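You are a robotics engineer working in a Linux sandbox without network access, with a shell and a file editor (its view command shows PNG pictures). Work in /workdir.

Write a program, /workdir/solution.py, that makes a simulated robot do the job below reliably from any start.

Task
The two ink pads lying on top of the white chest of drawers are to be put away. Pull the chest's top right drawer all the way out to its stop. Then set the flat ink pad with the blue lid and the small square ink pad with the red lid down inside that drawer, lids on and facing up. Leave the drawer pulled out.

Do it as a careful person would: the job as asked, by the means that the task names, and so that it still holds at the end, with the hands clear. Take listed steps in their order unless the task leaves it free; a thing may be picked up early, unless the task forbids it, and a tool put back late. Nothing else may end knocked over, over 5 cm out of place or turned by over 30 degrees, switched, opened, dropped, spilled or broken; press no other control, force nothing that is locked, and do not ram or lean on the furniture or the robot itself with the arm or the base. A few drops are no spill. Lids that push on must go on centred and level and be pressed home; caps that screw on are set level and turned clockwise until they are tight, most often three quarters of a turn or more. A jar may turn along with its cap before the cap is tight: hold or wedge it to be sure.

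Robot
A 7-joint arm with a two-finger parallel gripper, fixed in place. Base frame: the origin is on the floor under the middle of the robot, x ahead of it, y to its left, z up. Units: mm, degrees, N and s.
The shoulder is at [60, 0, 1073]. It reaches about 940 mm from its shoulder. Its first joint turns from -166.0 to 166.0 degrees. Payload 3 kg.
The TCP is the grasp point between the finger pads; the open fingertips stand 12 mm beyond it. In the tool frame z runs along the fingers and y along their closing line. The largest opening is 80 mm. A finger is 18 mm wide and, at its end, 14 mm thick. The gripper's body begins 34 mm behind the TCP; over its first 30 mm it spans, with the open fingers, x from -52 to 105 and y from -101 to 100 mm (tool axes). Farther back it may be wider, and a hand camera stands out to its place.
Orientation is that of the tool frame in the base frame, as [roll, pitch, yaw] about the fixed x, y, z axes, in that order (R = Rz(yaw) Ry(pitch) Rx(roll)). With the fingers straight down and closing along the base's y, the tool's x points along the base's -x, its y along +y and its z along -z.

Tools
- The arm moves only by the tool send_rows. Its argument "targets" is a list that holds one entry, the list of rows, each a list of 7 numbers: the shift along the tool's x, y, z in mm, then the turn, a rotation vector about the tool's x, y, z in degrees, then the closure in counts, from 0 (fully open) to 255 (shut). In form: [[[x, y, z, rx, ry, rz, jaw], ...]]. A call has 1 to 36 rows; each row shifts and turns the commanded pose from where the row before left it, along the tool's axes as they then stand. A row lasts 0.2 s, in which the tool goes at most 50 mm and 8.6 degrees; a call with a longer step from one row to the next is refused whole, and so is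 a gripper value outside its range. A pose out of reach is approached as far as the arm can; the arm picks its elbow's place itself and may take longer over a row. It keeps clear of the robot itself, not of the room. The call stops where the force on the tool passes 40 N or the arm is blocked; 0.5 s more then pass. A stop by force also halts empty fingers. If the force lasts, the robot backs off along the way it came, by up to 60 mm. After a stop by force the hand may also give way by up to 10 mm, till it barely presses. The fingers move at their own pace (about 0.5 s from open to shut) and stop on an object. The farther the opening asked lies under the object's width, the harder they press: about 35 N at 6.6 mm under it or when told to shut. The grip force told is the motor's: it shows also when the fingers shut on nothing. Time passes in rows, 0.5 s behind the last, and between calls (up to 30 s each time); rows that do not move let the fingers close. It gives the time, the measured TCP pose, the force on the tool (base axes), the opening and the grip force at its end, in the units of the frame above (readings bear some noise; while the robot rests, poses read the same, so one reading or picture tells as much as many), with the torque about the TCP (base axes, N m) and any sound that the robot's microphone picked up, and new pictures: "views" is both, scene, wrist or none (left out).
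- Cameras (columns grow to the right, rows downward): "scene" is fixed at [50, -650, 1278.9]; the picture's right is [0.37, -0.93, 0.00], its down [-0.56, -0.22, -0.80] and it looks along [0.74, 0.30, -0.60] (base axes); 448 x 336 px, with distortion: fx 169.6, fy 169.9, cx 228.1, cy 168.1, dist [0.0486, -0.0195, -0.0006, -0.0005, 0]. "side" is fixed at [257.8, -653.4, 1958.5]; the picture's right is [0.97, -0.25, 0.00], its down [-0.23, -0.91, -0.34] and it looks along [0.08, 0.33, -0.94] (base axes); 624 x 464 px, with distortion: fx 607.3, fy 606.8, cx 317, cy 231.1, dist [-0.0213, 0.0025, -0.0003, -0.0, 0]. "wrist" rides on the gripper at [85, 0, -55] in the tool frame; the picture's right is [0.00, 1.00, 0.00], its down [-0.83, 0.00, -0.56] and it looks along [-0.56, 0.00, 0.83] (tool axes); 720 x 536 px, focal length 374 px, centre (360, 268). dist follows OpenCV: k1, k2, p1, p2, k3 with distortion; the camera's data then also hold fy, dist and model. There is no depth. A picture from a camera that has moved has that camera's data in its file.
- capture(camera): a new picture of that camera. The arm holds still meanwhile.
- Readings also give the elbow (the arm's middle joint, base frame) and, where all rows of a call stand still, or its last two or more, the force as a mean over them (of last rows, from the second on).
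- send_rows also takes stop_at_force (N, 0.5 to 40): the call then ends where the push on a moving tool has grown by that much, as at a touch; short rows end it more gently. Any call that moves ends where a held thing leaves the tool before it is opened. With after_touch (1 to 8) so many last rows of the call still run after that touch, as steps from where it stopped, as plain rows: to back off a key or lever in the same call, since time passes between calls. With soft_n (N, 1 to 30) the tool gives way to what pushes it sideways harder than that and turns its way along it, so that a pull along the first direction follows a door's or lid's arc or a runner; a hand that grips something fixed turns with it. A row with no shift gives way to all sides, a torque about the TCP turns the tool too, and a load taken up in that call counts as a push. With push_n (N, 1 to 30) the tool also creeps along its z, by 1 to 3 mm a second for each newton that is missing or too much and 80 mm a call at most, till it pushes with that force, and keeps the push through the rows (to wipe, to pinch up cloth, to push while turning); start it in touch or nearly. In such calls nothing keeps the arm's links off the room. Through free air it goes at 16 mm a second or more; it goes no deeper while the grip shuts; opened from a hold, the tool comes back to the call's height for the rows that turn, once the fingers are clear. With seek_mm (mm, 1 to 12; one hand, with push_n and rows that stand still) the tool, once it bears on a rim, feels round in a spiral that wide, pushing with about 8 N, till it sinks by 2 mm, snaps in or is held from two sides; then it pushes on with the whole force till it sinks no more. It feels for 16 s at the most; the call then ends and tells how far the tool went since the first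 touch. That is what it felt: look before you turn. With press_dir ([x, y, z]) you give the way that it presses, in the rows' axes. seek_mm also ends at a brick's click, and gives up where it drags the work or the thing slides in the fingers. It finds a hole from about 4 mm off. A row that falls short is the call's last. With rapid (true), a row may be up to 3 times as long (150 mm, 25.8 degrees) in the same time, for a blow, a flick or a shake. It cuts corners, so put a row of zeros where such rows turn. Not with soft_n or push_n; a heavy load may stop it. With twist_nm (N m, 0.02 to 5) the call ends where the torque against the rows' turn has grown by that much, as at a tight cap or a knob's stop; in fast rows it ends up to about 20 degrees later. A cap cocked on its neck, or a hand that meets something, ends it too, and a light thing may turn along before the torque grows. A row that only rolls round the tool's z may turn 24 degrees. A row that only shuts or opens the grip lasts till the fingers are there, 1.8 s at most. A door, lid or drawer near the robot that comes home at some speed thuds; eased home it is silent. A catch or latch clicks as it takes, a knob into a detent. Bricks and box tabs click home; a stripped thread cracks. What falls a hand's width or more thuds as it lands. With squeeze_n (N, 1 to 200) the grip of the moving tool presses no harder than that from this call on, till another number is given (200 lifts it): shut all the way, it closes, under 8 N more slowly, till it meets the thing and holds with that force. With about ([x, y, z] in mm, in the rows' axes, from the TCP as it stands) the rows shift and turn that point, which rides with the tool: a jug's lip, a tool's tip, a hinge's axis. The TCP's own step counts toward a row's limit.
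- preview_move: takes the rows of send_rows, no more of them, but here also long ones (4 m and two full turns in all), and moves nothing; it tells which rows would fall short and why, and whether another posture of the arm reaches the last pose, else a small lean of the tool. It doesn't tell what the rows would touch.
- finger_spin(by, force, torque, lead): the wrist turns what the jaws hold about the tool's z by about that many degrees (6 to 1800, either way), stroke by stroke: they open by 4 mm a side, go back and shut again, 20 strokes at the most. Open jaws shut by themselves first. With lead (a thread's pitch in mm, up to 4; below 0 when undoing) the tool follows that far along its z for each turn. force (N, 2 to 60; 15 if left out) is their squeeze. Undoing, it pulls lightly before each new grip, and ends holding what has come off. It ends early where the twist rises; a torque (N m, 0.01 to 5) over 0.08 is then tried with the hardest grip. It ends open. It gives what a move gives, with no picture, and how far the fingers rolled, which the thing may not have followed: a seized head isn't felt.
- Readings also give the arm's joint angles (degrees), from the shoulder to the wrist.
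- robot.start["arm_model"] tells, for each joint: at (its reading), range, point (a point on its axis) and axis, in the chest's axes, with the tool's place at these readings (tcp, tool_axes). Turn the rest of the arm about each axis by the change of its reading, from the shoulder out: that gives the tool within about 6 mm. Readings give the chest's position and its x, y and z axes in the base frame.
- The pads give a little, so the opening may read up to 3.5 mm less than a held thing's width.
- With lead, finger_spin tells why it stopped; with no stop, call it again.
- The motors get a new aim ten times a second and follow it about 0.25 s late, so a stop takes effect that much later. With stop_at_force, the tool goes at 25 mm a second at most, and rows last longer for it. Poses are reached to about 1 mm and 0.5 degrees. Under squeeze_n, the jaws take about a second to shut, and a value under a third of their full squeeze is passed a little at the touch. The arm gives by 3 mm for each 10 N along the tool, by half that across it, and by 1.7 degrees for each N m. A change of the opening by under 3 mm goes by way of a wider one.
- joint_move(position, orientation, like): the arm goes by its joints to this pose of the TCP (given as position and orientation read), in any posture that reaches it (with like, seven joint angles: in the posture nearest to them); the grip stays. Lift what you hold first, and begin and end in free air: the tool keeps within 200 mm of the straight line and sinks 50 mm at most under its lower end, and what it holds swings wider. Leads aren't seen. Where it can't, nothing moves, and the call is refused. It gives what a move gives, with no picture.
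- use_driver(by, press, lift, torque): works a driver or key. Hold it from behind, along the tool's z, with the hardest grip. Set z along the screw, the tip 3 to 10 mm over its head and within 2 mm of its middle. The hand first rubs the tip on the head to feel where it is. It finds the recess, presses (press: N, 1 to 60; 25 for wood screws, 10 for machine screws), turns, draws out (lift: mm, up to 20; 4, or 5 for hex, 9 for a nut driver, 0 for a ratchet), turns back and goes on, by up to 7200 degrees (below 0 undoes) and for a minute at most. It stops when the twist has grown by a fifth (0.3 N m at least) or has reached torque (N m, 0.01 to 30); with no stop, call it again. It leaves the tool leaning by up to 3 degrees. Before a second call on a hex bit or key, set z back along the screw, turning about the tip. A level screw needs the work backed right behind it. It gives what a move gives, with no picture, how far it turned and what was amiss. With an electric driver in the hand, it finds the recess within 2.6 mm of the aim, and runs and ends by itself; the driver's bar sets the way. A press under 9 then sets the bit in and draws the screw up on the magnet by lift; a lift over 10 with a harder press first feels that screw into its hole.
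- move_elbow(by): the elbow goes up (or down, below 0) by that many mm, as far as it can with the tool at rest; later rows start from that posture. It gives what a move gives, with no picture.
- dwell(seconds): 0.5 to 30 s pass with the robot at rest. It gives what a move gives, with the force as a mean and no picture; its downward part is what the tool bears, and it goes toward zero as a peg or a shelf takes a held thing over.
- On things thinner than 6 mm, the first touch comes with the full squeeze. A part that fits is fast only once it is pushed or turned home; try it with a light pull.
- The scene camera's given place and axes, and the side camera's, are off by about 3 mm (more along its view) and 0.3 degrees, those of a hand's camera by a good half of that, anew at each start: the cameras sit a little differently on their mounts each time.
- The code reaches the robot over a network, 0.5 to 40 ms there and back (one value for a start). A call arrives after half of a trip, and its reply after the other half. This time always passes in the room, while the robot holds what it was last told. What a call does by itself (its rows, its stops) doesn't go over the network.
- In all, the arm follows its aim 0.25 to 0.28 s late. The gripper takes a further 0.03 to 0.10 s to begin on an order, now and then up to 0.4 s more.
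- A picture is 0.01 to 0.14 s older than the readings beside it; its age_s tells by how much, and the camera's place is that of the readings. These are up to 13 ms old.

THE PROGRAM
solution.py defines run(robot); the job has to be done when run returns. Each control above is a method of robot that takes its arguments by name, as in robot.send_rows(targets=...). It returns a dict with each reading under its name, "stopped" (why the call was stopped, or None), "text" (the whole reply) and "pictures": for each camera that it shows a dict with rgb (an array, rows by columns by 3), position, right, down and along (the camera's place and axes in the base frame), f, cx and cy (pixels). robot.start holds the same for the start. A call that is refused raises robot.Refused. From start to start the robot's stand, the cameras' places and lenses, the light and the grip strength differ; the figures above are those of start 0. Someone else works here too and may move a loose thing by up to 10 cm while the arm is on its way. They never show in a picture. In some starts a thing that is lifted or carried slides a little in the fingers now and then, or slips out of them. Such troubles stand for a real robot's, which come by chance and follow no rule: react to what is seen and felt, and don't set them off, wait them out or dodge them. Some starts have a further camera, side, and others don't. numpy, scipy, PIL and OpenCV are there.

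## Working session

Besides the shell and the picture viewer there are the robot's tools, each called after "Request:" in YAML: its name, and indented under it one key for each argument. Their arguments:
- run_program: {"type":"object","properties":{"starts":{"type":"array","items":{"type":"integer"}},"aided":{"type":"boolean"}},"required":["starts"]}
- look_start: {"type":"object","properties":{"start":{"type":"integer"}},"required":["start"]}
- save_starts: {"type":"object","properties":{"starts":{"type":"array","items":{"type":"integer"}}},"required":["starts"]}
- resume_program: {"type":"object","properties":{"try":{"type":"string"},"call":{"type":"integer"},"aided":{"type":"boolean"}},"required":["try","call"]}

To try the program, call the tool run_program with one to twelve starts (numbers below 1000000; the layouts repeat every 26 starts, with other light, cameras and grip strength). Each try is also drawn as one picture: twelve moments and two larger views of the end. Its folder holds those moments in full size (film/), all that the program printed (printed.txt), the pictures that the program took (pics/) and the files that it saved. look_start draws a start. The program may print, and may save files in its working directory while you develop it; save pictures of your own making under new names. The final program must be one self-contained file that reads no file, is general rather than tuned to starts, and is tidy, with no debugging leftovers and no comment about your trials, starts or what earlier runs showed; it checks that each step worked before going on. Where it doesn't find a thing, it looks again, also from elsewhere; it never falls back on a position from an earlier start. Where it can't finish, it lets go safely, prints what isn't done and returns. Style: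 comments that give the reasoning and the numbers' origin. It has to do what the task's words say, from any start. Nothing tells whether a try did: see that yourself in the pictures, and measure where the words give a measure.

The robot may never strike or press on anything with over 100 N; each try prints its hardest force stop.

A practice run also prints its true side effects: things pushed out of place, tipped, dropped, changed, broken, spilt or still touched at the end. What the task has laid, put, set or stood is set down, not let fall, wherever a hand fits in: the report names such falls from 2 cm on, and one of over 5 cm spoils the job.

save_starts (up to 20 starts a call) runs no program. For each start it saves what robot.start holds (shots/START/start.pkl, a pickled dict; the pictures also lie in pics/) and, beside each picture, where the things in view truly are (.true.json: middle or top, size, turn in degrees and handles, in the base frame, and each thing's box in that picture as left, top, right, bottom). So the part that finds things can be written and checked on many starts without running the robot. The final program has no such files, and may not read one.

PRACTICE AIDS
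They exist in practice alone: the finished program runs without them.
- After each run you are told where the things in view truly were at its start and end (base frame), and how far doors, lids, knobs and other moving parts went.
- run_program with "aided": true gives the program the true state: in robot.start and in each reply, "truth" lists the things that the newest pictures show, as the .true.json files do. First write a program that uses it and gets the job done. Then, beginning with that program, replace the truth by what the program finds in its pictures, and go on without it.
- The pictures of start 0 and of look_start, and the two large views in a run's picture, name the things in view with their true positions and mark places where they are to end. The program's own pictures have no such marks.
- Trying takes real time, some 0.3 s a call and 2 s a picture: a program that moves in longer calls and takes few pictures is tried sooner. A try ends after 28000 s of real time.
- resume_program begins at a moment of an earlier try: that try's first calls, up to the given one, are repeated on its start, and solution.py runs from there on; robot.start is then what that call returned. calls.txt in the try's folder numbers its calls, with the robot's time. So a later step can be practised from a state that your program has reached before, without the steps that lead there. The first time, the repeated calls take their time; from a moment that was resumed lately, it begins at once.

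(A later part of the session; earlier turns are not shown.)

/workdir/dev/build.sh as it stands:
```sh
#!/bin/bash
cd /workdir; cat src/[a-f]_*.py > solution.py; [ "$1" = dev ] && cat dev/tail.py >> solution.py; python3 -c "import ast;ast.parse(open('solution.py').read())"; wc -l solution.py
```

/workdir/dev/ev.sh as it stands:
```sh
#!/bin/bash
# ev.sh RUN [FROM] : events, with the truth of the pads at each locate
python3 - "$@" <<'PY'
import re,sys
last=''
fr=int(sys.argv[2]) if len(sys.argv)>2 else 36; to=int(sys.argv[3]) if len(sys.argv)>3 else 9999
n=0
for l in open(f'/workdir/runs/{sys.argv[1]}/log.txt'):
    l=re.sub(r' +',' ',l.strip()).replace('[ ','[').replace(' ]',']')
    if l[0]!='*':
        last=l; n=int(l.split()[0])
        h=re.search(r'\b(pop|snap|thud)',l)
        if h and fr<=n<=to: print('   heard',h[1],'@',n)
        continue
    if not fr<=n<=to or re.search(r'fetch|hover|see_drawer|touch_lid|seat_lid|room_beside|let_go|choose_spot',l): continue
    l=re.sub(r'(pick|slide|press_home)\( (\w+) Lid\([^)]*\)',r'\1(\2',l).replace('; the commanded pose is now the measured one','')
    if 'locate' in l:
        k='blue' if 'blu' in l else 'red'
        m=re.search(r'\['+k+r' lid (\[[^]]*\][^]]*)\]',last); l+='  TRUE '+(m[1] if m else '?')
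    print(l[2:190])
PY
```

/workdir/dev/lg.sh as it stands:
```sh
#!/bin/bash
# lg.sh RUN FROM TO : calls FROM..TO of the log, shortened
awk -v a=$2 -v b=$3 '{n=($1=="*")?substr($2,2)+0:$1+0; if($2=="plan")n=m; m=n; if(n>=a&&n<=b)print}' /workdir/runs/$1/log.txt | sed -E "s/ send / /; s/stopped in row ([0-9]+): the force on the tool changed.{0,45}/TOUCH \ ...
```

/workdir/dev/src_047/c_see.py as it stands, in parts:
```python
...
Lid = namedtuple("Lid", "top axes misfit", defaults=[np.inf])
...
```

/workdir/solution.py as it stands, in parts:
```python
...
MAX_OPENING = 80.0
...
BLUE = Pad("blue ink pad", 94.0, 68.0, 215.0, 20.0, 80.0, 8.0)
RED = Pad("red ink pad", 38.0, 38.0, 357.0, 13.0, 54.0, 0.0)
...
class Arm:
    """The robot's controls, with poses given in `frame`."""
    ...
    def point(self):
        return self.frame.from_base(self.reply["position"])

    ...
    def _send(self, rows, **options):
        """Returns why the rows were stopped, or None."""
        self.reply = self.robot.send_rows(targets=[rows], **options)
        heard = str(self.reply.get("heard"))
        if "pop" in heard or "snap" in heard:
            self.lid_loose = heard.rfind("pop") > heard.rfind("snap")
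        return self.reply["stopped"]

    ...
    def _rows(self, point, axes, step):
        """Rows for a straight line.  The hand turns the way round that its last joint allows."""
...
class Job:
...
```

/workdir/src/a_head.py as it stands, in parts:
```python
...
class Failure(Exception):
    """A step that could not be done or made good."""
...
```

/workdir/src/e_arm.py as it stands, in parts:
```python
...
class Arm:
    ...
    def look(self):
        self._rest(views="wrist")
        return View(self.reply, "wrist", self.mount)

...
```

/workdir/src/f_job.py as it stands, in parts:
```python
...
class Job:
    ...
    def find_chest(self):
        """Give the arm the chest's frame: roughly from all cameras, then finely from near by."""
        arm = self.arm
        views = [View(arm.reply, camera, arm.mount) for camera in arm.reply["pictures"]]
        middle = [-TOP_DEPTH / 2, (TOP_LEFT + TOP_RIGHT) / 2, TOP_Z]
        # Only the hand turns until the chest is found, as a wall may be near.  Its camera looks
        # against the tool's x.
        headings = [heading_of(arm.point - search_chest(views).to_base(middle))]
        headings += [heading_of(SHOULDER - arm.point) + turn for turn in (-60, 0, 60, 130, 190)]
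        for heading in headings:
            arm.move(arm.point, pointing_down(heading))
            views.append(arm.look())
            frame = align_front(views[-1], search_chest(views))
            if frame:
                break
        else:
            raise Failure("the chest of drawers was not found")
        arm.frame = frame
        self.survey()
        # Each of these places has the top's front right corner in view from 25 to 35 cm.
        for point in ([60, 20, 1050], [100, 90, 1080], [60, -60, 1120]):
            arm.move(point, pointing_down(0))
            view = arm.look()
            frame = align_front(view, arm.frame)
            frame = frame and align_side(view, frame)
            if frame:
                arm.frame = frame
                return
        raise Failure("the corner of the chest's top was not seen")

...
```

Request:
run_program:
  starts: [4004,4109,4214,4319,4427,4512,4610,4715,4820,4925,5017,5120]

```text
start 4004: the program ran to its end; ended at 221 s after 118 calls; force stops 0; side effects: none; picture: runs/051_start4004/film.png
truly, at the start (base frame, mm): top right craft chest drawer middle [490.0, -680.0, 735.0], slid to 0.0 (shut 0.0, open 343.0); blue ink pad middle [681.0, -341.0, 867.0], turned -135.0 degrees; red ink cube middle [488.0, -530.0, 867.0], turned -135.0 degrees; blue ink pad lid middle [681.0, -341.0, 874.0], turned -135.0 degrees; red ink cube lid middle [488.0, -530.0, 874.0], turned -135.0 degrees
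truly, at the end (base frame, mm): top right craft chest drawer middle [248.0, -437.0, 735.0], slid to 343.0 (shut 0.0, open 343.0); blue ink pad middle [259.0, -349.0, 707.0], turned -45.0 degrees; top right craft chest drawer inside top [288.0, -477.0, 699.0], turned -135.0 degrees; red ink cube middle [198.0, -421.0, 707.0], turned -135.0 degrees; red ink cube lid middle [198.0, -421.0, 713.0], turned -135.0 degrees; blue ink pad lid middle [259.0, -349.0, 713.0], turned -45.0 degrees; orange ink pad lid middle [235.0, -509.0, 713.0], turned -138.0 degrees; pink ink pad lid middle [321.0, -423.0, 713.0], turned -132.0 degrees; kitchen scale tare button middle [352.0, -690.0, 879.0], slid to -0.0 (shut 0.0, open 2.0); orange ink pad middle [235.0, -509.0, 707.0], turned -138.0 degrees; pink ink pad middle [321.0, -423.0, 707.0], turned -132.0 degrees; purple ink pad lid middle [306.0, -580.0, 713.0], turned -132.0 degrees; brown ink pad lid middle [392.0, -493.0, 713.0], turned -135.0 degrees; purple ink pad middle [306.0, -580.0, 707.0], turned -132.0 degrees; brown ink pad middle [392.0, -493.0, 707.0], turned -135.0 degrees; kitchen scale middle [453.0, -707.0, 869.0], turned -132.0 degrees
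truly, parts that move: top right craft chest drawer slides from 0 (shut) to 343 (open) mm: 0 at the start, 0 to 343 on the way, 343 at the end; kitchen scale tare button slides from 0 (shut) to 2 (open) mm: -0 at the start, -0 to -0 on the way, -0 at the end; second right craft chest drawer slides from 0 (shut) to 343 (open) mm: 0 at the start, 0 to 0 on the way, 0 at the end; stamp press lid turns from 0 (shut) to 178 (open) degrees: -0 at the start, -0 to -0 on the way, -0 at the end; top left craft chest drawer slides from 0 (shut) to 343 (open) mm: 0 at the start, 0 to 0 on the way, 0 at the end; third right craft chest drawer slides from 0 (shut) to 343 (open) mm: 0 at the start, 0 to 0 on the way, 0 at the end; second left craft chest drawer slides from 0 (shut) to 343 (open) mm: 0 at the start, 0 to 0 on the way, 0 at the end
Both ink pads lie in the drawer, and the drawer is out at its stop.

start 4109: the program ran to its end; ended at 247 s after 132 calls; force stops 0; side effects: none; picture: runs/051_start4109/film.png
truly, at the start (base frame, mm): top right craft chest drawer middle [715.0, 596.0, 735.0], slid to 0.0 (shut 0.0, open 343.0)
truly, at the end (base frame, mm): top right craft chest drawer middle [472.0, 354.0, 735.0], slid to 342.9 (shut 0.0, open 343.0); blue ink pad middle [384.0, 367.0, 707.0], turned 45.0 degrees; top right craft chest drawer inside top [513.0, 394.0, 699.0], turned -45.0 degrees; red ink cube lid middle [468.0, 316.0, 713.0], turned -45.0 degrees; blue ink pad lid middle [384.0, 367.0, 713.0], turned 45.0 degrees; pink ink pad lid middle [458.0, 427.0, 713.0], turned -42.0 degrees; orange ink pad lid middle [544.0, 341.0, 713.0], turned -48.0 degrees; kitchen scale tare button middle [726.0, 458.0, 879.0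], slid to -0.0 (shut 0.0, open 2.0); pink ink pad middle [458.0, 427.0, 707.0], turned -42.0 degrees; orange ink pad middle [544.0, 341.0, 707.0], turned -48.0 degrees; brown ink pad lid middle [529.0, 498.0, 713.0], turned -45.0 degrees; purple ink pad lid middle [615.0, 412.0, 713.0], turned -42.0 degrees; brown ink pad middle [529.0, 498.0, 707.0], turned -45.0 degrees; purple ink pad middle [615.0, 412.0, 707.0], turned -42.0 degrees; kitchen scale middle [742.0, 559.0, 869.0], turned -42.0 degrees; bundle of envelopes middle [552.0, 735.0, 867.0], turned -41.0 degrees
truly, parts that move: top right craft chest drawer slides from 0 (shut) to 343 (open) mm: 0 at the start, 0 to 343 on the way, 342.9 at the end; kitchen scale tare button slides from 0 (shut) to 2 (open) mm: -0 at the start, -0 to -0 on the way, -0 at the end; second right craft chest drawer slides from 0 (shut) to 343 (open) mm: 0 at the start, 0 to 0 on the way, 0 at the end; stamp press lid turns from 0 (shut) to 178 (open) degrees: -0 at the start, -0 to -0 on the way, -0 at the end; top left craft chest drawer slides from 0 (shut) to 343 (open) mm: 0 at the start, 0 to 0 on the way, 0 at the end; third right craft chest drawer slides from 0 (shut) to 343 (open) mm: 0 at the start, 0 to 0 on the way, 0 at the end; second left craft chest drawer slides from 0 (shut) to 343 (open) mm: 0 at the start, 0 to 0 on the way, 0 at the end
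Both ink pads lie in the drawer, and the drawer is out at its stop.

start 4214: the program ran to its end; ended at 220 s after 116 calls; force stops 0; side effects: none; picture: runs/051_start4214/film.png
truly, at the start (base frame, mm): top right craft chest drawer middle [827.0, -84.0, 735.0], slid to 0.0 (shut 0.0, open 343.0); blue ink pad middle [723.0, 290.0, 867.0], turned -90.0 degrees; red ink cube middle [720.0, 20.0, 867.0], turned -90.0 degrees; kitchen scale tare button middle [737.0, -190.0, 879.0], slid to -0.0 (shut 0.0, open 2.0); red ink cube lid middle [720.0, 20.0, 874.0], turned -90.0 degrees; kitchen scale middle [820.0, -130.0, 869.0], turned -87.0 degrees
truly, at the end (base frame, mm): top right craft chest drawer middle [484.0, -84.0, 735.0], slid to 342.9 (shut 0.0, open 343.0); blue ink pad middle [428.0, -12.0, 707.0], turned 0.0 degrees; top right craft chest drawer inside top [541.0, -84.0, 699.0], turned -90.0 degrees; red ink cube middle [445.0, -108.0, 707.0], turned -91.0 degrees; red ink cube lid middle [445.0, -108.0, 713.0], turned -91.0 degrees; blue ink pad lid middle [428.0, -12.0, 713.0], turned 0.0 degrees; orange ink pad lid middle [526.0, -144.0, 713.0], turned -93.0 degrees; pink ink pad lid middle [526.0, -22.0, 713.0], turned -87.0 degrees; kitchen scale tare button middle [737.0, -190.0, 879.0], slid to -0.0 (shut 0.0, open 2.0); orange ink pad middle [526.0, -144.0, 707.0], turned -93.0 degrees; pink ink pad middle [526.0, -22.0, 707.0], turned -87.0 degrees; purple ink pad lid middle [626.0, -144.0, 713.0], turned -87.0 degrees; brown ink pad lid middle [626.0, -22.0, 713.0], turned -90.0 degrees; purple ink pad middle [626.0, -144.0, 707.0], turned -87.0 degrees; brown ink pad middle [626.0, -22.0, 707.0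], turned -90.0 degrees; kitchen scale middle [820.0, -130.0, 869.0], turned -87.0 degrees
truly, parts that move: top right craft chest drawer slides from 0 (shut) to 343 (open) mm: 0 at the start, 0 to 343 on the way, 342.9 at the end; kitchen scale tare button slides from 0 (shut) to 2 (open) mm: -0 at the start, -0 to -0 on the way, -0 at the end; second right craft chest drawer slides from 0 (shut) to 343 (open) mm: 0 at the start, 0 to 0 on the way, 0 at the end; stamp press lid turns from 0 (shut) to 178 (open) degrees: -0 at the start, -0 to -0 on the way, -0 at the end; top left craft chest drawer slides from 0 (shut) to 343 (open) mm: 0 at the start, 0 to 0 on the way, 0 at the end; third right craft chest drawer slides from 0 (shut) to 343 (open) mm: 0 at the start, 0 to 0 on the way, 0 at the end; second left craft chest drawer slides from 0 (shut) to 343 (open) mm: 0 at the start, 0 to 0 on the way, 0 at the end
Both ink pads lie in the drawer, and the drawer is out at its stop.

start 4319: the program ran to its end; ended at 232 s after 126 calls; force stops 0; side effects: none; picture: runs/051_start4319/film.png
truly, at the start (base frame, mm): top right craft chest drawer middle [679.0, 561.0, 735.0], slid to 0.0 (shut 0.0, open 343.0); blue ink pad middle [341.0, 752.0, 867.0], turned -45.0 degrees; red ink cube middle [530.0, 559.0, 867.0], turned -45.0 degrees; blue ink pad lid middle [341.0, 752.0, 874.0], turned -45.0 degrees
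truly, at the end (base frame, mm): top right craft chest drawer middle [437.0, 319.0, 735.0], slid to 343.0 (shut 0.0, open 343.0); blue ink pad middle [350.0, 332.0, 707.0], turned 45.0 degrees; top right craft chest drawer inside top [477.0, 359.0, 699.0], turned -45.0 degrees; red ink cube middle [427.0, 271.0, 707.0], turned -45.0 degrees; red ink cube lid middle [427.0, 271.0, 713.0], turned -45.0 degrees; blue ink pad lid middle [350.0, 332.0, 713.0], turned 45.0 degrees; orange ink pad lid middle [509.0, 306.0, 713.0], turned -48.0 degrees; pink ink pad lid middle [423.0, 392.0, 713.0], turned -42.0 degrees; kitchen scale tare button middle [690.0, 423.0, 879.0], slid to -0.0 (shut 0.0, open 2.0); orange ink pad middle [509.0, 306.0, 707.0], turned -48.0 degrees; pink ink pad middle [423.0, 392.0, 707.0], turned -42.0 degrees; purple ink pad lid middle [580.0, 376.0, 713.0], turned -42.0 degrees; brown ink pad lid middle [493.0, 463.0, 713.0], turned -45.0 degrees; purple ink pad middle [580.0, 376.0, 707.0], turned -42.0 degrees; brown ink pad middle [493.0, 463.0, 707.0], turned -45.0 degrees; kitchen scale middle [707.0, 524.0, 869.0], turned -42.0 degrees
truly, parts that move: top right craft chest drawer slides from 0 (shut) to 343 (open) mm: 0 at the start, 0 to 343 on the way, 343 at the end; kitchen scale tare button slides from 0 (shut) to 2 (open) mm: -0 at the start, -0 to -0 on the way, -0 at the end; second right craft chest drawer slides from 0 (shut) to 343 (open) mm: 0 at the start, 0 to 0 on the way, 0 at the end; stamp press lid turns from 0 (shut) to 178 (open) degrees: -0 at the start, -0 to -0 on the way, -0 at the end; top left craft chest drawer slides from 0 (shut) to 343 (open) mm: 0 at the start, 0 to 0 on the way, 0 at the end; third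 right craft chest drawer slides from 0 (shut) to 343 (open) mm: 0 at the start, 0 to 0 on the way, 0 at the end; second left craft chest drawer slides from 0 (shut) to 343 (open) mm: 0 at the start, 0 to 0 on the way, 0 at the end
Both ink pads lie in the drawer, and the drawer is out at its stop.

start 4427: the program ran to its end; ended at 245 s after 134 calls; force stops 0; side effects: none; picture: runs/051_start4427/film.png
truly, at the start (base frame, mm): top right craft chest drawer middle [609.0, 632.0, 735.0], slid to 0.0 (shut 0.0, open 343.0); blue ink pad middle [270.0, 822.0, 867.0], turned -45.0 degrees; red ink cube middle [459.0, 630.0, 867.0], turned -45.0 degrees; gift box lid middle [696.0, 188.0, 816.0], turned -39.0 degrees; kitchen scale tare button middle [620.0, 494.0, 879.0], slid to -0.0 (shut 0.0, open 2.0); gift box middle [696.0, 188.0, 800.0], turned -39.0 degrees
truly, at the end (base frame, mm): top right craft chest drawer middle [366.0, 389.0, 735.0], slid to 343.0 (shut 0.0, open 343.0); blue ink pad middle [276.0, 404.0, 707.0], turned 45.0 degrees; top right craft chest drawer inside top [406.0, 429.0, 699.0], turned -45.0 degrees; red ink cube middle [354.0, 347.0, 707.0], turned -45.0 degrees; red ink cube lid middle [354.0, 347.0, 713.0], turned -45.0 degrees; blue ink pad lid middle [276.0, 404.0, 713.0], turned 45.0 degrees; pink ink pad lid middle [352.0, 462.0, 713.0], turned -42.0 degrees; orange ink pad lid middle [438.0, 376.0, 713.0], turned -48.0 degrees; kitchen scale tare button middle [620.0, 494.0, 879.0], slid to -0.0 (shut 0.0, open 2.0); pink ink pad middle [352.0, 462.0, 707.0], turned -42.0 degrees; orange ink pad middle [438.0, 376.0, 707.0], turned -48.0 degrees; brown ink pad lid middle [423.0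, 533.0, 713.0], turned -45.0 degrees; purple ink pad lid middle [509.0, 447.0, 713.0], turned -42.0 degrees; brown ink pad middle [423.0, 533.0, 707.0], turned -45.0 degrees; purple ink pad middle [509.0, 447.0, 707.0], turned -42.0 degrees; kitchen scale middle [636.0, 594.0, 869.0], turned -42.0 degrees
truly, parts that move: top right craft chest drawer slides from 0 (shut) to 343 (open) mm: 0 at the start, 0 to 343 on the way, 343 at the end; kitchen scale tare button slides from 0 (shut) to 2 (open) mm: -0 at the start, -0 to -0 on the way, -0 at the end; second right craft chest drawer slides from 0 (shut) to 343 (open) mm: 0 at the start, 0 to 0 on the way, 0 at the end; top left craft chest drawer slides from 0 (shut) to 343 (open) mm: 0 at the start, 0 to 0 on the way, 0 at the end; stamp press lid turns from 0 (shut) to 178 (open) degrees: -0 at the start, -0 to -0 on the way, -0 at the end; third right craft chest drawer slides from 0 (shut) to 343 (open) mm: 0 at the start, 0 to 0 on the way, 0 at the end; second left craft chest drawer slides from 0 (shut) to 343 (open) mm: 0 at the start, 0 to 0 on the way, 0 at the end
Both ink pads lie in the drawer, and the drawer is out at its stop.

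start 4512: the program ran to its end; ended at 236 s after 131 calls; force stops 0; side effects: none; picture: runs/051_start4512/film.png
truly, at the start (base frame, mm): top right craft chest drawer middle [750.0, 561.0, 735.0], slid to 0.0 (shut 0.0, open 343.0); blue ink pad middle [412.0, 752.0, 867.0], turned -45.0 degrees; red ink cube middle [601.0, 559.0, 867.0], turned -45.0 degrees; red ink cube lid middle [601.0, 559.0, 874.0], turned -45.0 degrees
truly, at the end (base frame, mm): top right craft chest drawer middle [508.0, 318.0, 735.0], slid to 342.9 (shut 0.0, open 343.0); blue ink pad middle [420.0, 332.0, 707.0], turned 45.0 degrees; top right craft chest drawer inside top [548.0, 359.0, 699.0], turned -45.0 degrees; red ink cube middle [500.0, 276.0, 707.0], turned -45.0 degrees; red ink cube lid middle [500.0, 276.0, 713.0], turned -45.0 degrees; blue ink pad lid middle [420.0, 332.0, 713.0], turned 45.0 degrees; orange ink pad lid middle [580.0, 305.0, 713.0], turned -48.0 degrees; pink ink pad lid middle [494.0, 392.0, 713.0], turned -42.0 degrees; kitchen scale tare button middle [761.0, 423.0, 879.0], slid to -0.0 (shut 0.0, open 2.0); orange ink pad middle [580.0, 305.0, 707.0], turned -48.0 degrees; pink ink pad middle [494.0, 392.0, 707.0], turned -42.0 degrees; purple ink pad lid middle [650.0, 376.0, 713.0], turned -42.0 degrees; brown ink pad lid middle [564.0, 462.0, 713.0], turned -45.0 degrees; purple ink pad middle [650.0, 376.0, 707.0], turned -42.0 degrees; brown ink pad middle [564.0, 462.0, 707.0], turned -45.0 degrees; kitchen scale middle [778.0, 523.0, 869.0], turned -42.0 degrees
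truly, parts that move: top right craft chest drawer slides from 0 (shut) to 343 (open) mm: 0 at the start, 0 to 343 on the way, 342.9 at the end; kitchen scale tare button slides from 0 (shut) to 2 (open) mm: -0 at the start, -0 to -0 on the way, -0 at the end; second right craft chest drawer slides from 0 (shut) to 343 (open) mm: 0 at the start, 0 to 0 on the way, 0 at the end; stamp press lid turns from 0 (shut) to 178 (open) degrees: -0 at the start, -0 to -0 on the way, -0 at the end; top left craft chest drawer slides from 0 (shut) to 343 (open) mm: 0 at the start, 0 to 0 on the way, 0 at the end; third right craft chest drawer slides from 0 (shut) to 343 (open) mm: 0 at the start, 0 to 0 on the way, 0 at the end; spray bottle trigger turns from 0 (shut) to 20 (open) degrees: -0 at the start, -0 to -0 on the way, -0 at the end; second left craft chest drawer slides from 0 (shut) to 343 (open) mm: 0 at the start, 0 to 0 on the way, 0 at the end
Both ink pads lie in the drawer, and the drawer is out at its stop.

start 4610: the program ran to its end; ended at 279 s after 146 calls; force stops 0; side effects: none; picture: runs/051_start4610/film.png
truly, at the start (base frame, mm): top right craft chest drawer middle [490.0, -680.0, 735.0], slid to 0.0 (shut 0.0, open 343.0); blue ink pad middle [681.0, -341.0, 867.0], turned -135.0 degrees; red ink cube middle [488.0, -530.0, 867.0], turned -135.0 degrees; blue ink pad lid middle [681.0, -341.0, 874.0], turned -135.0 degrees; red ink cube lid middle [488.0, -530.0, 874.0], turned -135.0 degrees; bundle of envelopes middle [629.0, -516.0, 867.0], turned -131.0 degrees; sponge middle [799.0, -332.0, 876.0]
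truly, at the end (base frame, mm): top right craft chest drawer middle [248.0, -437.0, 735.0], slid to 342.8 (shut 0.0, open 343.0); blue ink pad middle [259.0, -348.0, 707.0], turned -45.0 degrees; top right craft chest drawer inside top [288.0, -477.0, 699.0], turned -135.0 degrees; red ink cube lid middle [204.0, -433.0, 713.0], turned -135.0 degrees; blue ink pad lid middle [259.0, -348.0, 713.0], turned -45.0 degrees; orange ink pad lid middle [235.0, -509.0, 713.0], turned -138.0 degrees; pink ink pad lid middle [321.0, -423.0, 713.0], turned -132.0 degrees; kitchen scale tare button middle [352.0, -690.0, 879.0], slid to -0.0 (shut 0.0, open 2.0); orange ink pad middle [235.0, -509.0, 707.0], turned -138.0 degrees; pink ink pad middle [321.0, -423.0, 707.0], turned -132.0 degrees; purple ink pad lid middle [306.0, -580.0, 713.0], turned -132.0 degrees; brown ink pad lid middle [392.0, -494.0, 713.0], turned -135.0 degrees; purple ink pad middle [306.0, -580.0, 707.0], turned -132.0 degrees; brown ink pad middle [392.0, -494.0, 707.0], turned -135.0 degrees; kitchen scale middle [453.0, -707.0, 869.0], turned -132.0 degrees
truly, parts that move: top right craft chest drawer slides from 0 (shut) to 343 (open) mm: 0 at the start, 0 to 343 on the way, 342.8 at the end; kitchen scale tare button slides from 0 (shut) to 2 (open) mm: -0 at the start, -0 to -0 on the way, -0 at the end; second right craft chest drawer slides from 0 (shut) to 343 (open) mm: 0 at the start, 0 to 0 on the way, 0 at the end; stamp press lid turns from 0 (shut) to 178 (open) degrees: -0 at the start, -0 to -0 on the way, -0 at the end; top left craft chest drawer slides from 0 (shut) to 343 (open) mm: 0 at the start, 0 to 0 on the way, 0 at the end; third right craft chest drawer slides from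 0 (shut) to 343 (open) mm: 0 at the start, 0 to 0 on the way, 0 at the end; spray bottle trigger turns from 0 (shut) to 20 (open) degrees: -0 at the start, -0 to -0 on the way, -0 at the end; second left craft chest drawer slides from 0 (shut) to 343 (open) mm: 0 at the start, 0 to 0 on the way, 0 at the end
Trying again: the red ink pad did not come to stand in the fingers.
Both ink pads lie in the drawer, and the drawer is out at its stop.

start 4715: the program ran to its end; ended at 237 s after 127 calls; force stops 0; side effects: none; picture: runs/051_start4715/film.png
truly, at the start (base frame, mm): top right craft chest drawer middle [715.0, 596.0, 735.0], slid to 0.0 (shut 0.0, open 343.0); blue ink pad middle [376.0, 787.0, 867.0], turned -45.0 degrees
truly, at the end (base frame, mm): top right craft chest drawer middle [472.0, 354.0, 735.0], slid to 342.9 (shut 0.0, open 343.0); blue ink pad middle [386.0, 366.0, 707.0], turned 45.0 degrees; top right craft chest drawer inside top [513.0, 394.0, 699.0], turned -45.0 degrees; red ink cube lid middle [471.0, 314.0, 713.0], turned -45.0 degrees; blue ink pad lid middle [386.0, 366.0, 713.0], turned 45.0 degrees; orange ink pad lid middle [544.0, 341.0, 713.0], turned -48.0 degrees; pink ink pad lid middle [458.0, 427.0, 713.0], turned -42.0 degrees; kitchen scale tare button middle [726.0, 458.0, 879.0], slid to -0.0 (shut 0.0, open 2.0); orange ink pad middle [544.0, 341.0, 707.0], turned -48.0 degrees; pink ink pad middle [458.0, 427.0, 707.0], turned -42.0 degrees; purple ink pad lid middle [615.0, 412.0, 713.0], turned -42.0 degrees; brown ink pad lid middle [529.0, 498.0, 713.0], turned -45.0 degrees; purple ink pad middle [615.0, 412.0, 707.0], turned -42.0 degrees; brown ink pad middle [529.0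, 498.0, 707.0], turned -45.0 degrees; kitchen scale middle [742.0, 559.0, 869.0], turned -42.0 degrees; bundle of envelopes middle [551.0, 736.0, 867.0], turned -41.0 degrees
truly, parts that move: top right craft chest drawer slides from 0 (shut) to 343 (open) mm: 0 at the start, 0 to 343 on the way, 342.9 at the end; kitchen scale tare button slides from 0 (shut) to 2 (open) mm: -0 at the start, -0 to -0 on the way, -0 at the end; second right craft chest drawer slides from 0 (shut) to 343 (open) mm: 0 at the start, 0 to 0 on the way, 0 at the end; stamp press lid turns from 0 (shut) to 178 (open) degrees: -0 at the start, -0 to -0 on the way, -0 at the end; top left craft chest drawer slides from 0 (shut) to 343 (open) mm: 0 at the start, 0 to 0 on the way, 0 at the end; third right craft chest drawer slides from 0 (shut) to 343 (open) mm: 0 at the start, 0 to 0 on the way, 0 at the end; second left craft chest drawer slides from 0 (shut) to 343 (open) mm: 0 at the start, 0 to 0 on the way, 0 at the end
Both ink pads lie in the drawer, and the drawer is out at its stop.

start 4820: the program ran to its end; ended at 224 s after 122 calls; force stops 0; side effects: none; picture: runs/051_start4820/film.png
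truly, at the start (base frame, mm): top right craft chest drawer middle [827.0, -84.0, 735.0], slid to 0.0 (shut 0.0, open 343.0); blue ink pad middle [722.0, 290.0, 867.0], turned -90.0 degrees; red ink cube middle [720.0, 20.0, 867.0], turned -90.0 degrees; kitchen scale tare button middle [737.0, -189.0, 879.0], slid to -0.0 (shut 0.0, open 2.0); gift box lid middle [575.0, -460.0, 816.0], turned -84.0 degrees; red ink cube lid middle [720.0, 20.0, 874.0], turned -90.0 degrees
truly, at the end (base frame, mm): top right craft chest drawer middle [484.0, -84.0, 735.0], slid to 343.0 (shut 0.0, open 343.0); blue ink pad middle [433.0, -14.0, 707.0], turned 0.0 degrees; top right craft chest drawer inside top [541.0, -84.0, 699.0], turned -90.0 degrees; red ink cube middle [445.0, -107.0, 707.0], turned -90.0 degrees; red ink cube lid middle [445.0, -107.0, 713.0], turned -90.0 degrees; blue ink pad lid middle [433.0, -14.0, 713.0], turned 0.0 degrees; orange ink pad lid middle [526.0, -144.0, 713.0], turned -93.0 degrees; pink ink pad lid middle [526.0, -22.0, 713.0], turned -87.0 degrees; kitchen scale tare button middle [737.0, -189.0, 879.0], slid to -0.0 (shut 0.0, open 2.0); orange ink pad middle [526.0, -144.0, 707.0], turned -93.0 degrees; pink ink pad middle [526.0, -22.0, 707.0], turned -87.0 degrees; purple ink pad lid middle [626.0, -144.0, 713.0], turned -87.0 degrees; brown ink pad lid middle [626.0, -22.0, 713.0], turned -90.0 degrees; purple ink pad middle [626.0, -144.0, 707.0], turned -87.0 degrees; brown ink pad middle [626.0, -22.0, 707.0], turned -90.0 degrees; kitchen scale middle [820.0, -130.0, 869.0], turned -87.0 degrees
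truly, parts that move: top right craft chest drawer slides from 0 (shut) to 343 (open) mm: 0 at the start, 0 to 343 on the way, 343 at the end; kitchen scale tare button slides from 0 (shut) to 2 (open) mm: -0 at the start, -0 to -0 on the way, -0 at the end; second right craft chest drawer slides from 0 (shut) to 343 (open) mm: 0 at the start, 0 to 0 on the way, 0 at the end; stamp press lid turns from 0 (shut) to 178 (open) degrees: -0 at the start, -0 to -0 on the way, -0 at the end; top left craft chest drawer slides from 0 (shut) to 343 (open) mm: 0 at the start, 0 to 0 on the way, 0 at the end; third right craft chest drawer slides from 0 (shut) to 343 (open) mm: 0 at the start, 0 to 0 on the way, 0 at the end; second left craft chest drawer slides from 0 (shut) to 343 (open) mm: 0 at the start, 0 to 0 on the way, 0 at the end
Both ink pads lie in the drawer, and the drawer is out at its stop.

start 4925: the program ran to its end; ended at 242 s after 133 calls; force stops 0; side effects: none; picture: runs/051_start4925/film.png
truly, at the start (base frame, mm): top right craft chest drawer middle [679.0, 561.0, 735.0], slid to 0.0 (shut 0.0, open 343.0); blue ink pad middle [341.0, 752.0, 867.0], turned -45.0 degrees; red ink cube middle [530.0, 559.0, 867.0], turned -45.0 degrees; kitchen scale tare button middle [690.0, 423.0, 879.0], slid to -0.0 (shut 0.0, open 2.0); red ink cube lid middle [530.0, 559.0, 874.0], turned -45.0 degrees; kitchen scale middle [707.0, 524.0, 869.0], turned -42.0 degrees
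truly, at the end (base frame, mm): top right craft chest drawer middle [437.0, 319.0, 735.0], slid to 342.9 (shut 0.0, open 343.0); blue ink pad middle [348.0, 330.0, 707.0], turned 45.0 degrees; top right craft chest drawer inside top [477.0, 359.0, 699.0], turned -45.0 degrees; red ink cube middle [418.0, 265.0, 707.0], turned -45.0 degrees; red ink cube lid middle [418.0, 265.0, 713.0], turned -45.0 degrees; blue ink pad lid middle [348.0, 330.0, 713.0], turned 45.0 degrees; orange ink pad lid middle [509.0, 306.0, 713.0], turned -48.0 degrees; pink ink pad lid middle [423.0, 392.0, 713.0], turned -42.0 degrees; kitchen scale tare button middle [690.0, 423.0, 879.0], slid to -0.0 (shut 0.0, open 2.0); orange ink pad middle [509.0, 306.0, 707.0], turned -48.0 degrees; pink ink pad middle [423.0, 392.0, 707.0], turned -42.0 degrees; purple ink pad lid middle [580.0, 376.0, 713.0], turned -42.0 degrees; brown ink pad lid middle [493.0, 463.0, 713.0], turned -45.0 degrees; purple ink pad middle [580.0, 376.0, 707.0], turned -42.0 degrees; brown ink pad middle [493.0, 463.0, 707.0], turned -45.0 degrees; kitchen scale middle [707.0, 524.0, 869.0], turned -42.0 degrees
truly, parts that move: top right craft chest drawer slides from 0 (shut) to 343 (open) mm: 0 at the start, 0 to 343 on the way, 342.9 at the end; kitchen scale tare button slides from 0 (shut) to 2 (open) mm: -0 at the start, -0 to -0 on the way, -0 at the end; second right craft chest drawer slides from 0 (shut) to 343 (open) mm: 0 at the start, 0 to 0 on the way, 0 at the end; stamp press lid turns from 0 (shut) to 178 (open) degrees: -0 at the start, -0 to -0 on the way, -0 at the end; top left craft chest drawer slides from 0 (shut) to 343 (open) mm: 0 at the start, 0 to 0 on the way, 0 at the end; third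 right craft chest drawer slides from 0 (shut) to 343 (open) mm: 0 at the start, 0 to 0 on the way, 0 at the end; second left craft chest drawer slides from 0 (shut) to 343 (open) mm: 0 at the start, 0 to 0 on the way, 0 at the end
Both ink pads lie in the drawer, and the drawer is out at its stop.

start 5017: the program ran to its end; ended at 234 s after 127 calls; force stops 0; side effects: none; picture: runs/051_start5017/film.png
truly, at the start (base frame, mm): top right craft chest drawer middle [750.0, 561.0, 735.0], slid to 0.0 (shut 0.0, open 343.0); blue ink pad middle [412.0, 752.0, 867.0], turned -45.0 degrees; red ink cube middle [601.0, 559.0, 867.0], turned -45.0 degrees
truly, at the end (base frame, mm): top right craft chest drawer middle [508.0, 318.0, 735.0], slid to 342.9 (shut 0.0, open 343.0); blue ink pad middle [419.0, 332.0, 707.0], turned 45.0 degrees; top right craft chest drawer inside top [548.0, 359.0, 699.0], turned -45.0 degrees; red ink cube lid middle [499.0, 274.0, 713.0], turned -45.0 degrees; blue ink pad lid middle [419.0, 332.0, 713.0], turned 45.0 degrees; orange ink pad lid middle [580.0, 305.0, 713.0], turned -48.0 degrees; pink ink pad lid middle [494.0, 392.0, 713.0], turned -42.0 degrees; kitchen scale tare button middle [761.0, 423.0, 879.0], slid to -0.0 (shut 0.0, open 2.0); orange ink pad middle [580.0, 305.0, 707.0], turned -48.0 degrees; pink ink pad middle [494.0, 392.0, 707.0], turned -42.0 degrees; purple ink pad lid middle [650.0, 376.0, 713.0], turned -42.0 degrees; brown ink pad lid middle [564.0, 462.0, 713.0], turned -45.0 degrees; purple ink pad middle [650.0, 376.0, 707.0], turned -42.0 degrees; brown ink pad middle [564.0, 462.0, 707.0], turned -45.0 degrees; kitchen scale middle [778.0, 523.0, 869.0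], turned -42.0 degrees; bundle of envelopes middle [587.0, 700.0, 867.0], turned -41.0 degrees
truly, parts that move: top right craft chest drawer slides from 0 (shut) to 343 (open) mm: 0 at the start, 0 to 343 on the way, 342.9 at the end; kitchen scale tare button slides from 0 (shut) to 2 (open) mm: -0 at the start, -0 to -0 on the way, -0 at the end; second right craft chest drawer slides from 0 (shut) to 343 (open) mm: 0 at the start, 0 to 0 on the way, 0 at the end; stamp press lid turns from 0 (shut) to 178 (open) degrees: -0 at the start, -0 to -0 on the way, -0 at the end; top left craft chest drawer slides from 0 (shut) to 343 (open) mm: 0 at the start, 0 to 0 on the way, 0 at the end; third right craft chest drawer slides from 0 (shut) to 343 (open) mm: 0 at the start, 0 to 0 on the way, 0 at the end; second left craft chest drawer slides from 0 (shut) to 343 (open) mm: 0 at the start, 0 to 0 on the way, 0 at the end
Both ink pads lie in the drawer, and the drawer is out at its stop.

start 5120: the program ran to its end; ended at 280 s after 151 calls; force stops 0; side effects: none; picture: runs/051_start5120/film.png
truly, at the start (base frame, mm): top right craft chest drawer middle [715.0, 596.0, 735.0], slid to 0.0 (shut 0.0, open 343.0); blue ink pad middle [376.0, 787.0, 867.0], turned -45.0 degrees; red ink cube middle [565.0, 594.0, 867.0], turned -45.0 degrees
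truly, at the end (base frame, mm): top right craft chest drawer middle [472.0, 354.0, 735.0], slid to 342.8 (shut 0.0, open 343.0); blue ink pad middle [386.0, 367.0, 707.0], turned 45.0 degrees; top right craft chest drawer inside top [513.0, 394.0, 699.0], turned -45.0 degrees; red ink cube middle [469.0, 315.0, 707.0], turned -45.0 degrees; red ink cube lid middle [469.0, 315.0, 713.0], turned -45.0 degrees; blue ink pad lid middle [386.0, 367.0, 713.0], turned 45.0 degrees; orange ink pad lid middle [544.0, 341.0, 713.0], turned -48.0 degrees; pink ink pad lid middle [458.0, 427.0, 713.0], turned -42.0 degrees; kitchen scale tare button middle [726.0, 458.0, 879.0], slid to -0.0 (shut 0.0, open 2.0); orange ink pad middle [544.0, 341.0, 707.0], turned -48.0 degrees; pink ink pad middle [458.0, 427.0, 707.0], turned -42.0 degrees; purple ink pad lid middle [615.0, 412.0, 713.0], turned -42.0 degrees; brown ink pad lid middle [529.0, 498.0, 713.0], turned -45.0 degrees; purple ink pad middle [615.0, 412.0, 707.0], turned -42.0 degrees; brown ink pad middle [529.0, 498.0, 707.0], turned -45.0 degrees; kitchen scale middle [742.0, 559.0, 869.0], turned -42.0 degrees
truly, parts that move: top right craft chest drawer slides from 0 (shut) to 343 (open) mm: 0 at the start, 0 to 343 on the way, 342.8 at the end; kitchen scale tare button slides from 0 (shut) to 2 (open) mm: -0 at the start, -0 to -0 on the way, -0 at the end; second right craft chest drawer slides from 0 (shut) to 343 (open) mm: 0 at the start, 0 to 0 on the way, 0 at the end; stamp press lid turns from 0 (shut) to 178 (open) degrees: -0 at the start, -0 to -0 on the way, -0 at the end; top left craft chest drawer slides from 0 (shut) to 343 (open) mm: 0 at the start, 0 to 0 on the way, 0 at the end; third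 right craft chest drawer slides from 0 (shut) to 343 (open) mm: 0 at the start, 0 to 0 on the way, 0 at the end; second left craft chest drawer slides from 0 (shut) to 343 (open) mm: 0 at the start, 0 to 0 on the way, 0 at the end
Trying again: the red ink pad did not come to stand in the fingers.
Both ink pads lie in the drawer, and the drawer is out at its stop.
```

```bash
cd /workdir; cp -r src dev/src_051; for r in 4610 5120; do n=$(grep -m1 "did not come" runs/051_start$r/log.txt | sed 's/\* @\([0-9]*\).*/\1/'); dev/lg.sh 051_start$r $((n-4)) $((n+6)) | sed 's/ q\[[^]]*\] e\[[^]]*\]//' | cut -c1-200; echo; done
```

```text
93 5 t178.8 p[ 58.6 25. 913.4] F[0.4, 0.1, -0.6] op 0.0 
94 8 t181.0 p[226.4 22.3 779.9] F[-0.1, 1.0, 0.1] op 0.0 
95 1 t181.7 p[224.1 24.2 780.1] F[0.1, -0.4, -0.2] op 0.0 
96 1 look t182.4 p[223.9 24.2 780.3] F[0.0, -0.2, 0.3] op 0.0 
* @96 slippage( red) -> [0. 0.]
97 25 {'stop_at_force': 3.0} t188.2 p[224.2 25.2 711.5] F[-0.1, 1.2, 5.1] op 0.0 TOUCH 25 
* @97 carry( red [224. 24.]) !! the red ink pad did not come to stand in the fingers
* @97 fetch( red Lid([ -55.2 -104.2 880. ],179.6,tilt 0.0) 1) !! the red ink pad did not come to stand in the fingers
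* @97 let_go() -> None
98 9 t190.6 p[222.4 26.5 929.3] F[0.2, 0.5, -1.0] op 0.0 
99 1 t191.7 p[222.1 26.6 929.7] F[1.1, -0.3, -0.1] op 79.6 
100 1 t192.4 p[222.1 26.6 929.7] F[0.1, 0.1, -0.4] op 79.6 
101 1 t193.2 p[204.1 0.6 930.5] F[-0.4, -0.6, 0.6] op 79.6 
102 1 look t193.9 p[204. 0.4 930.7] F[-0.8, -0.6, 0.0] op 79.6 
103 25 t199.6 p[ 212. -1.4 1040. ] F[1.0, 0.1, 0.3] op 79.6 

105 1 t196.4 p[-46. -79.7 912.9] F[0.4, 0.1, -0.5] op 37.7 
106 5 t198.1 p[ 59.3 25.2 917.9] F[0.6, -0.4, -0.5] op 37.7 
107 7 t200.2 p[213.3 23.2 780.2] F[0.1, 0.7, -0.7] op 37.7 
108 1 look t200.9 p[213.2 23.2 780.2] F[0.5, 0.1, -0.1] op 37.7 
* @108 slippage( red) -> [0. 0.]
109 25 {'stop_at_force': 3.0} t204.5 p[214.2 21.8 740.3] F[0.4, 0.2, 0.3] op 0.3 stopped in row 15: the held thing left the tool; the commanded pose is now the measured on 
* @109 carry( red [214. 24.]) !! the red ink pad did not come to stand in the fingers
* @109 fetch( red Lid([ -52.9 -104.1 880. ],-0.1,tilt 0.0) 1) !! the red ink pad did not come to stand in the fingers
* @109 let_go() -> None
110 8 t206.6 p[214.5 23.7 930.1] F[-1.5, -0.2, -0.9] op 0.3 
111 1 t207.8 p[214.4 22.8 930.2] F[1.1, 0.3, -0.3] op 79.8 
112 1 t208.5 p[194.8 -0.8 930.3] F[-0.5, -0.1, -0.5] op 79.8 
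113 1 look t209.2 p[194.9 -0.7 930.3] F[0.2, 0.2, 0.2] op 79.8 
* @113 locate( red) -> (Lid([215.6 20.8 719. ],156.3,tilt 0.0) )
* plan -> (156.3 ())
114 25 t215.5 p[ 208.1 0.1 1039. ] F[0.6, 0.8, 0.1] op 79.8 
115 join t217.3 p[ 208.1 -0.2 1038.9] F[-0.6, -0.3, -0.9] op 79.8 
```

```bash
cd /workdir; dev/lg.sh 051_start4610 84 94 | sed 's/ q\[[^]]*\] e\[[^]]*\]//' | cut -c1-200; dev/ev.sh 051_start4610 97 150; dev/ev.sh 051_start5120 109 160
```

```text
84 2 t166.8 p[ -54.7 -103.4 899.4] F[-0.3, 0.7, -0.6] op 54.1 
85 1 t167.5 p[ -54.6 -105.3 899.4] F[0.2, 0.5, 0.5] op 54.1 
86 16 {'stop_at_force': 3.0} t171.4 p[ -55.6 -103.4 872.3] F[-0.1, -0.8, 0.5] op 54.1 TOUCH 16 
87 1 t172.1 p[ -55.6 -103.6 873.7] F[0.1, 0.9, -0.2] op 54.1 
88 1 t173.5 p[ -55.6 -103.6 874.2] F[0.0, 0.4, 1.1] op 37.5 
* @88 pick( red Lid([ -55.2 -104.2 880. ],179.6,tilt 0.0) 179.6) -> None
89 2 t174.5 p[ -54.2 -104.6 913.8] F[0.4, 0.3, 0.2] op 26.4 
90 1 look t175.6 p[ -54.2 -104.6 913.6] F[0.2, -0.4, -0.7] op 0.0 stopped in row 1: the held thing left the tool; the commanded pose is now the measured one 
* @90 slippage( red) -> [0. 0.]
91 1 t176.6 p[ -46. -103.6 914.5] F[-0.8, -0.8, 0.1] op 0.0 
92 1 t177.3 p[-47.7 -80.4 914.8] F[0.8, -0.2, 0.0] op 0.0 
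93 5 t178.8 p[ 58.6 25. 913.4] F[0.4, 0.1, -0.6] op 0.0 
94 8 t181.0 p[226.4 22.3 779.9] F[-0.1, 1.0, 0.1] op 0.0 
@97 carry( red [224. 24.]) !! the red ink pad did not come to stand in the fingers
@107 survey() -> None F([375.1 -565.3],135.06)
@109 locate( red) -> (Lid([-54. -102.3 880.],89.8,tilt 0.0) )  TRUE ?
plan -> (179.8 ())
@120 pick(red 179.8) -> None
@122 slippage( red) -> [0. 0.]
@127 slippage( red) -> [0. 0.]
@129 carry( red [218. 24.]) -> None
@133 locate( red) -> (Lid([218.3 26. 719.],179.8,tilt 0.0) )  TRUE ?
@138 press_home(red (0.0 0.0)) -> True
@143 locate( red) -> (Lid([215.7 27.4 719.],0.3,tilt 0.0) )  TRUE ?
@143 put_away( red) -> True
@146 check() -> ()
@109 carry( red [214. 24.]) !! the red ink pad did not come to stand in the fingers
@113 locate( red) -> (Lid([215.6 20.8 719.],156.3,tilt 0.0) )  TRUE ?
plan -> (156.3 ())
@124 pick(red 156.3) -> None
@126 slippage( red) -> [0. 0.]
@131 slippage( red) -> [0. 0.]
@133 carry( red [216. 24.]) -> None
@137 locate( red) -> (Lid([216.6 24.1 719.],179.9,tilt 0.0) )  TRUE ?
@143 press_home(red (0.0 0.0)) -> True
@148 locate( red) -> (Lid([214.2 24.8 719.],-0.0,tilt 0.0) )  TRUE ?
@148 put_away( red) -> True
@151 check() -> ()
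```

```bash
cd /workdir; python3 - <<'EOF'
def sub(f,a,b):
    s=open(f).read(); assert s.count(a)==1,(f,a,s.count(a)); open(f,'w').write(s.replace(a,b))
sub('src/f_job.py','''        view = arm.look()
        gripped = Lid(''','''        view = arm.look()
        if not arm.holding:
            raise Failure(f"the {pad.name} slipped from the fingers")
        gripped = Lid(''')
EOF
cat dev/mkdrop.sh dev/drop.py
```

```text
#!/bin/bash
cd /workdir; dev/build.sh dev; echo "DROP_BLUE, DROP_RED = $1, $2" >> solution.py; cat dev/drop.py >> solution.py

# ---- forced drops over the drawer
import random, os
random.seed(os.urandom(8))
_go0 = Arm._go
_TODO = {68: DROP_BLUE, 38: DROP_RED}
def _go1(s, point, axes, step, **o):
    w = 68 if s.opening > 55 else 38
    if s.holding and s.opening > 30 and _TODO[w] and abs(point[2] - ABOVE_BOX_Z) < 1 and s.point[2] > 890 and not o:
        _TODO[w] = False
        rows = s._rows(np.asarray(point, float), axes, step)
        k = random.randrange(1, len(rows) - 2)
        s.jaw = round(255 * (1 - (w + 5) / MAX_OPENING))
        for r in rows[k:]: r[6] = s.jaw
        s._send(rows[:k + 2]); print('forced drop row', k, 'of', len(rows), s.point)
        return 'forced drop'
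    return _go0(s, point, axes, step, **o)
Arm._go = _go1
```

```bash
cd /workdir; cat > dev/drop2.py <<'EOF'

# ---- forced drops anywhere along the carry
import random, os
random.seed(os.urandom(8))
_go0, _carry0 = Arm._go, Job.carry
_LEFT = {BLUE: list(PLAN), RED: list(PLAN)}; _AT = [None, 0]
def _carry1(job, pad, spot):
    _AT[:] = None, pad.width
    if _LEFT[pad] and job.arm.point[0] < 0:
        zone = _LEFT[pad].pop(0); p = job.arm.point
        lane = 40 + abs(p[0] + 46) + abs(p[1] - np.clip(p[1], -79, 79))
        _AT[0] = {'top': random.uniform(30, lane * 0.7 + 15), 'edge': lane + random.uniform(-20, 140), 'box': lane + random.uniform(140, 330)}[zone]
    try: return _carry0(job, pad, spot)
    finally: _AT[0] = None
def _go1(s, point, axes, step, **o):
    if _AT[0] is not None:
        d = np.linalg.norm(np.asarray(point, float) - s.point)
        if _AT[0] < d:
            rows = s._rows(np.asarray(point, float), axes, step); k = int(_AT[0] / d * len(rows)); _AT[0] = None
            s.jaw = round(255 * (1 - (_AT[1] + 5) / MAX_OPENING))
            for r in rows[k:]: r[6] = s.jaw
            s._send(rows[:k + 3]); print('forced drop row', k, 'of', len(rows), s.point)
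            return 'forced drop'
        _AT[0] -= d
    return _go0(s, point, axes, step, **o)
Arm._go, Job.carry = _go1, _carry1
EOF
cat > dev/mkdrop2.sh <<'EOF'
#!/bin/bash
cd /workdir; dev/build.sh dev; echo "PLAN = $1" >> solution.py; cat dev/drop2.py >> solution.py
EOF
chmod +x dev/mkdrop2.sh; dev/mkdrop2.sh "['top','top','top']"
```

```text
1265 solution.py
```

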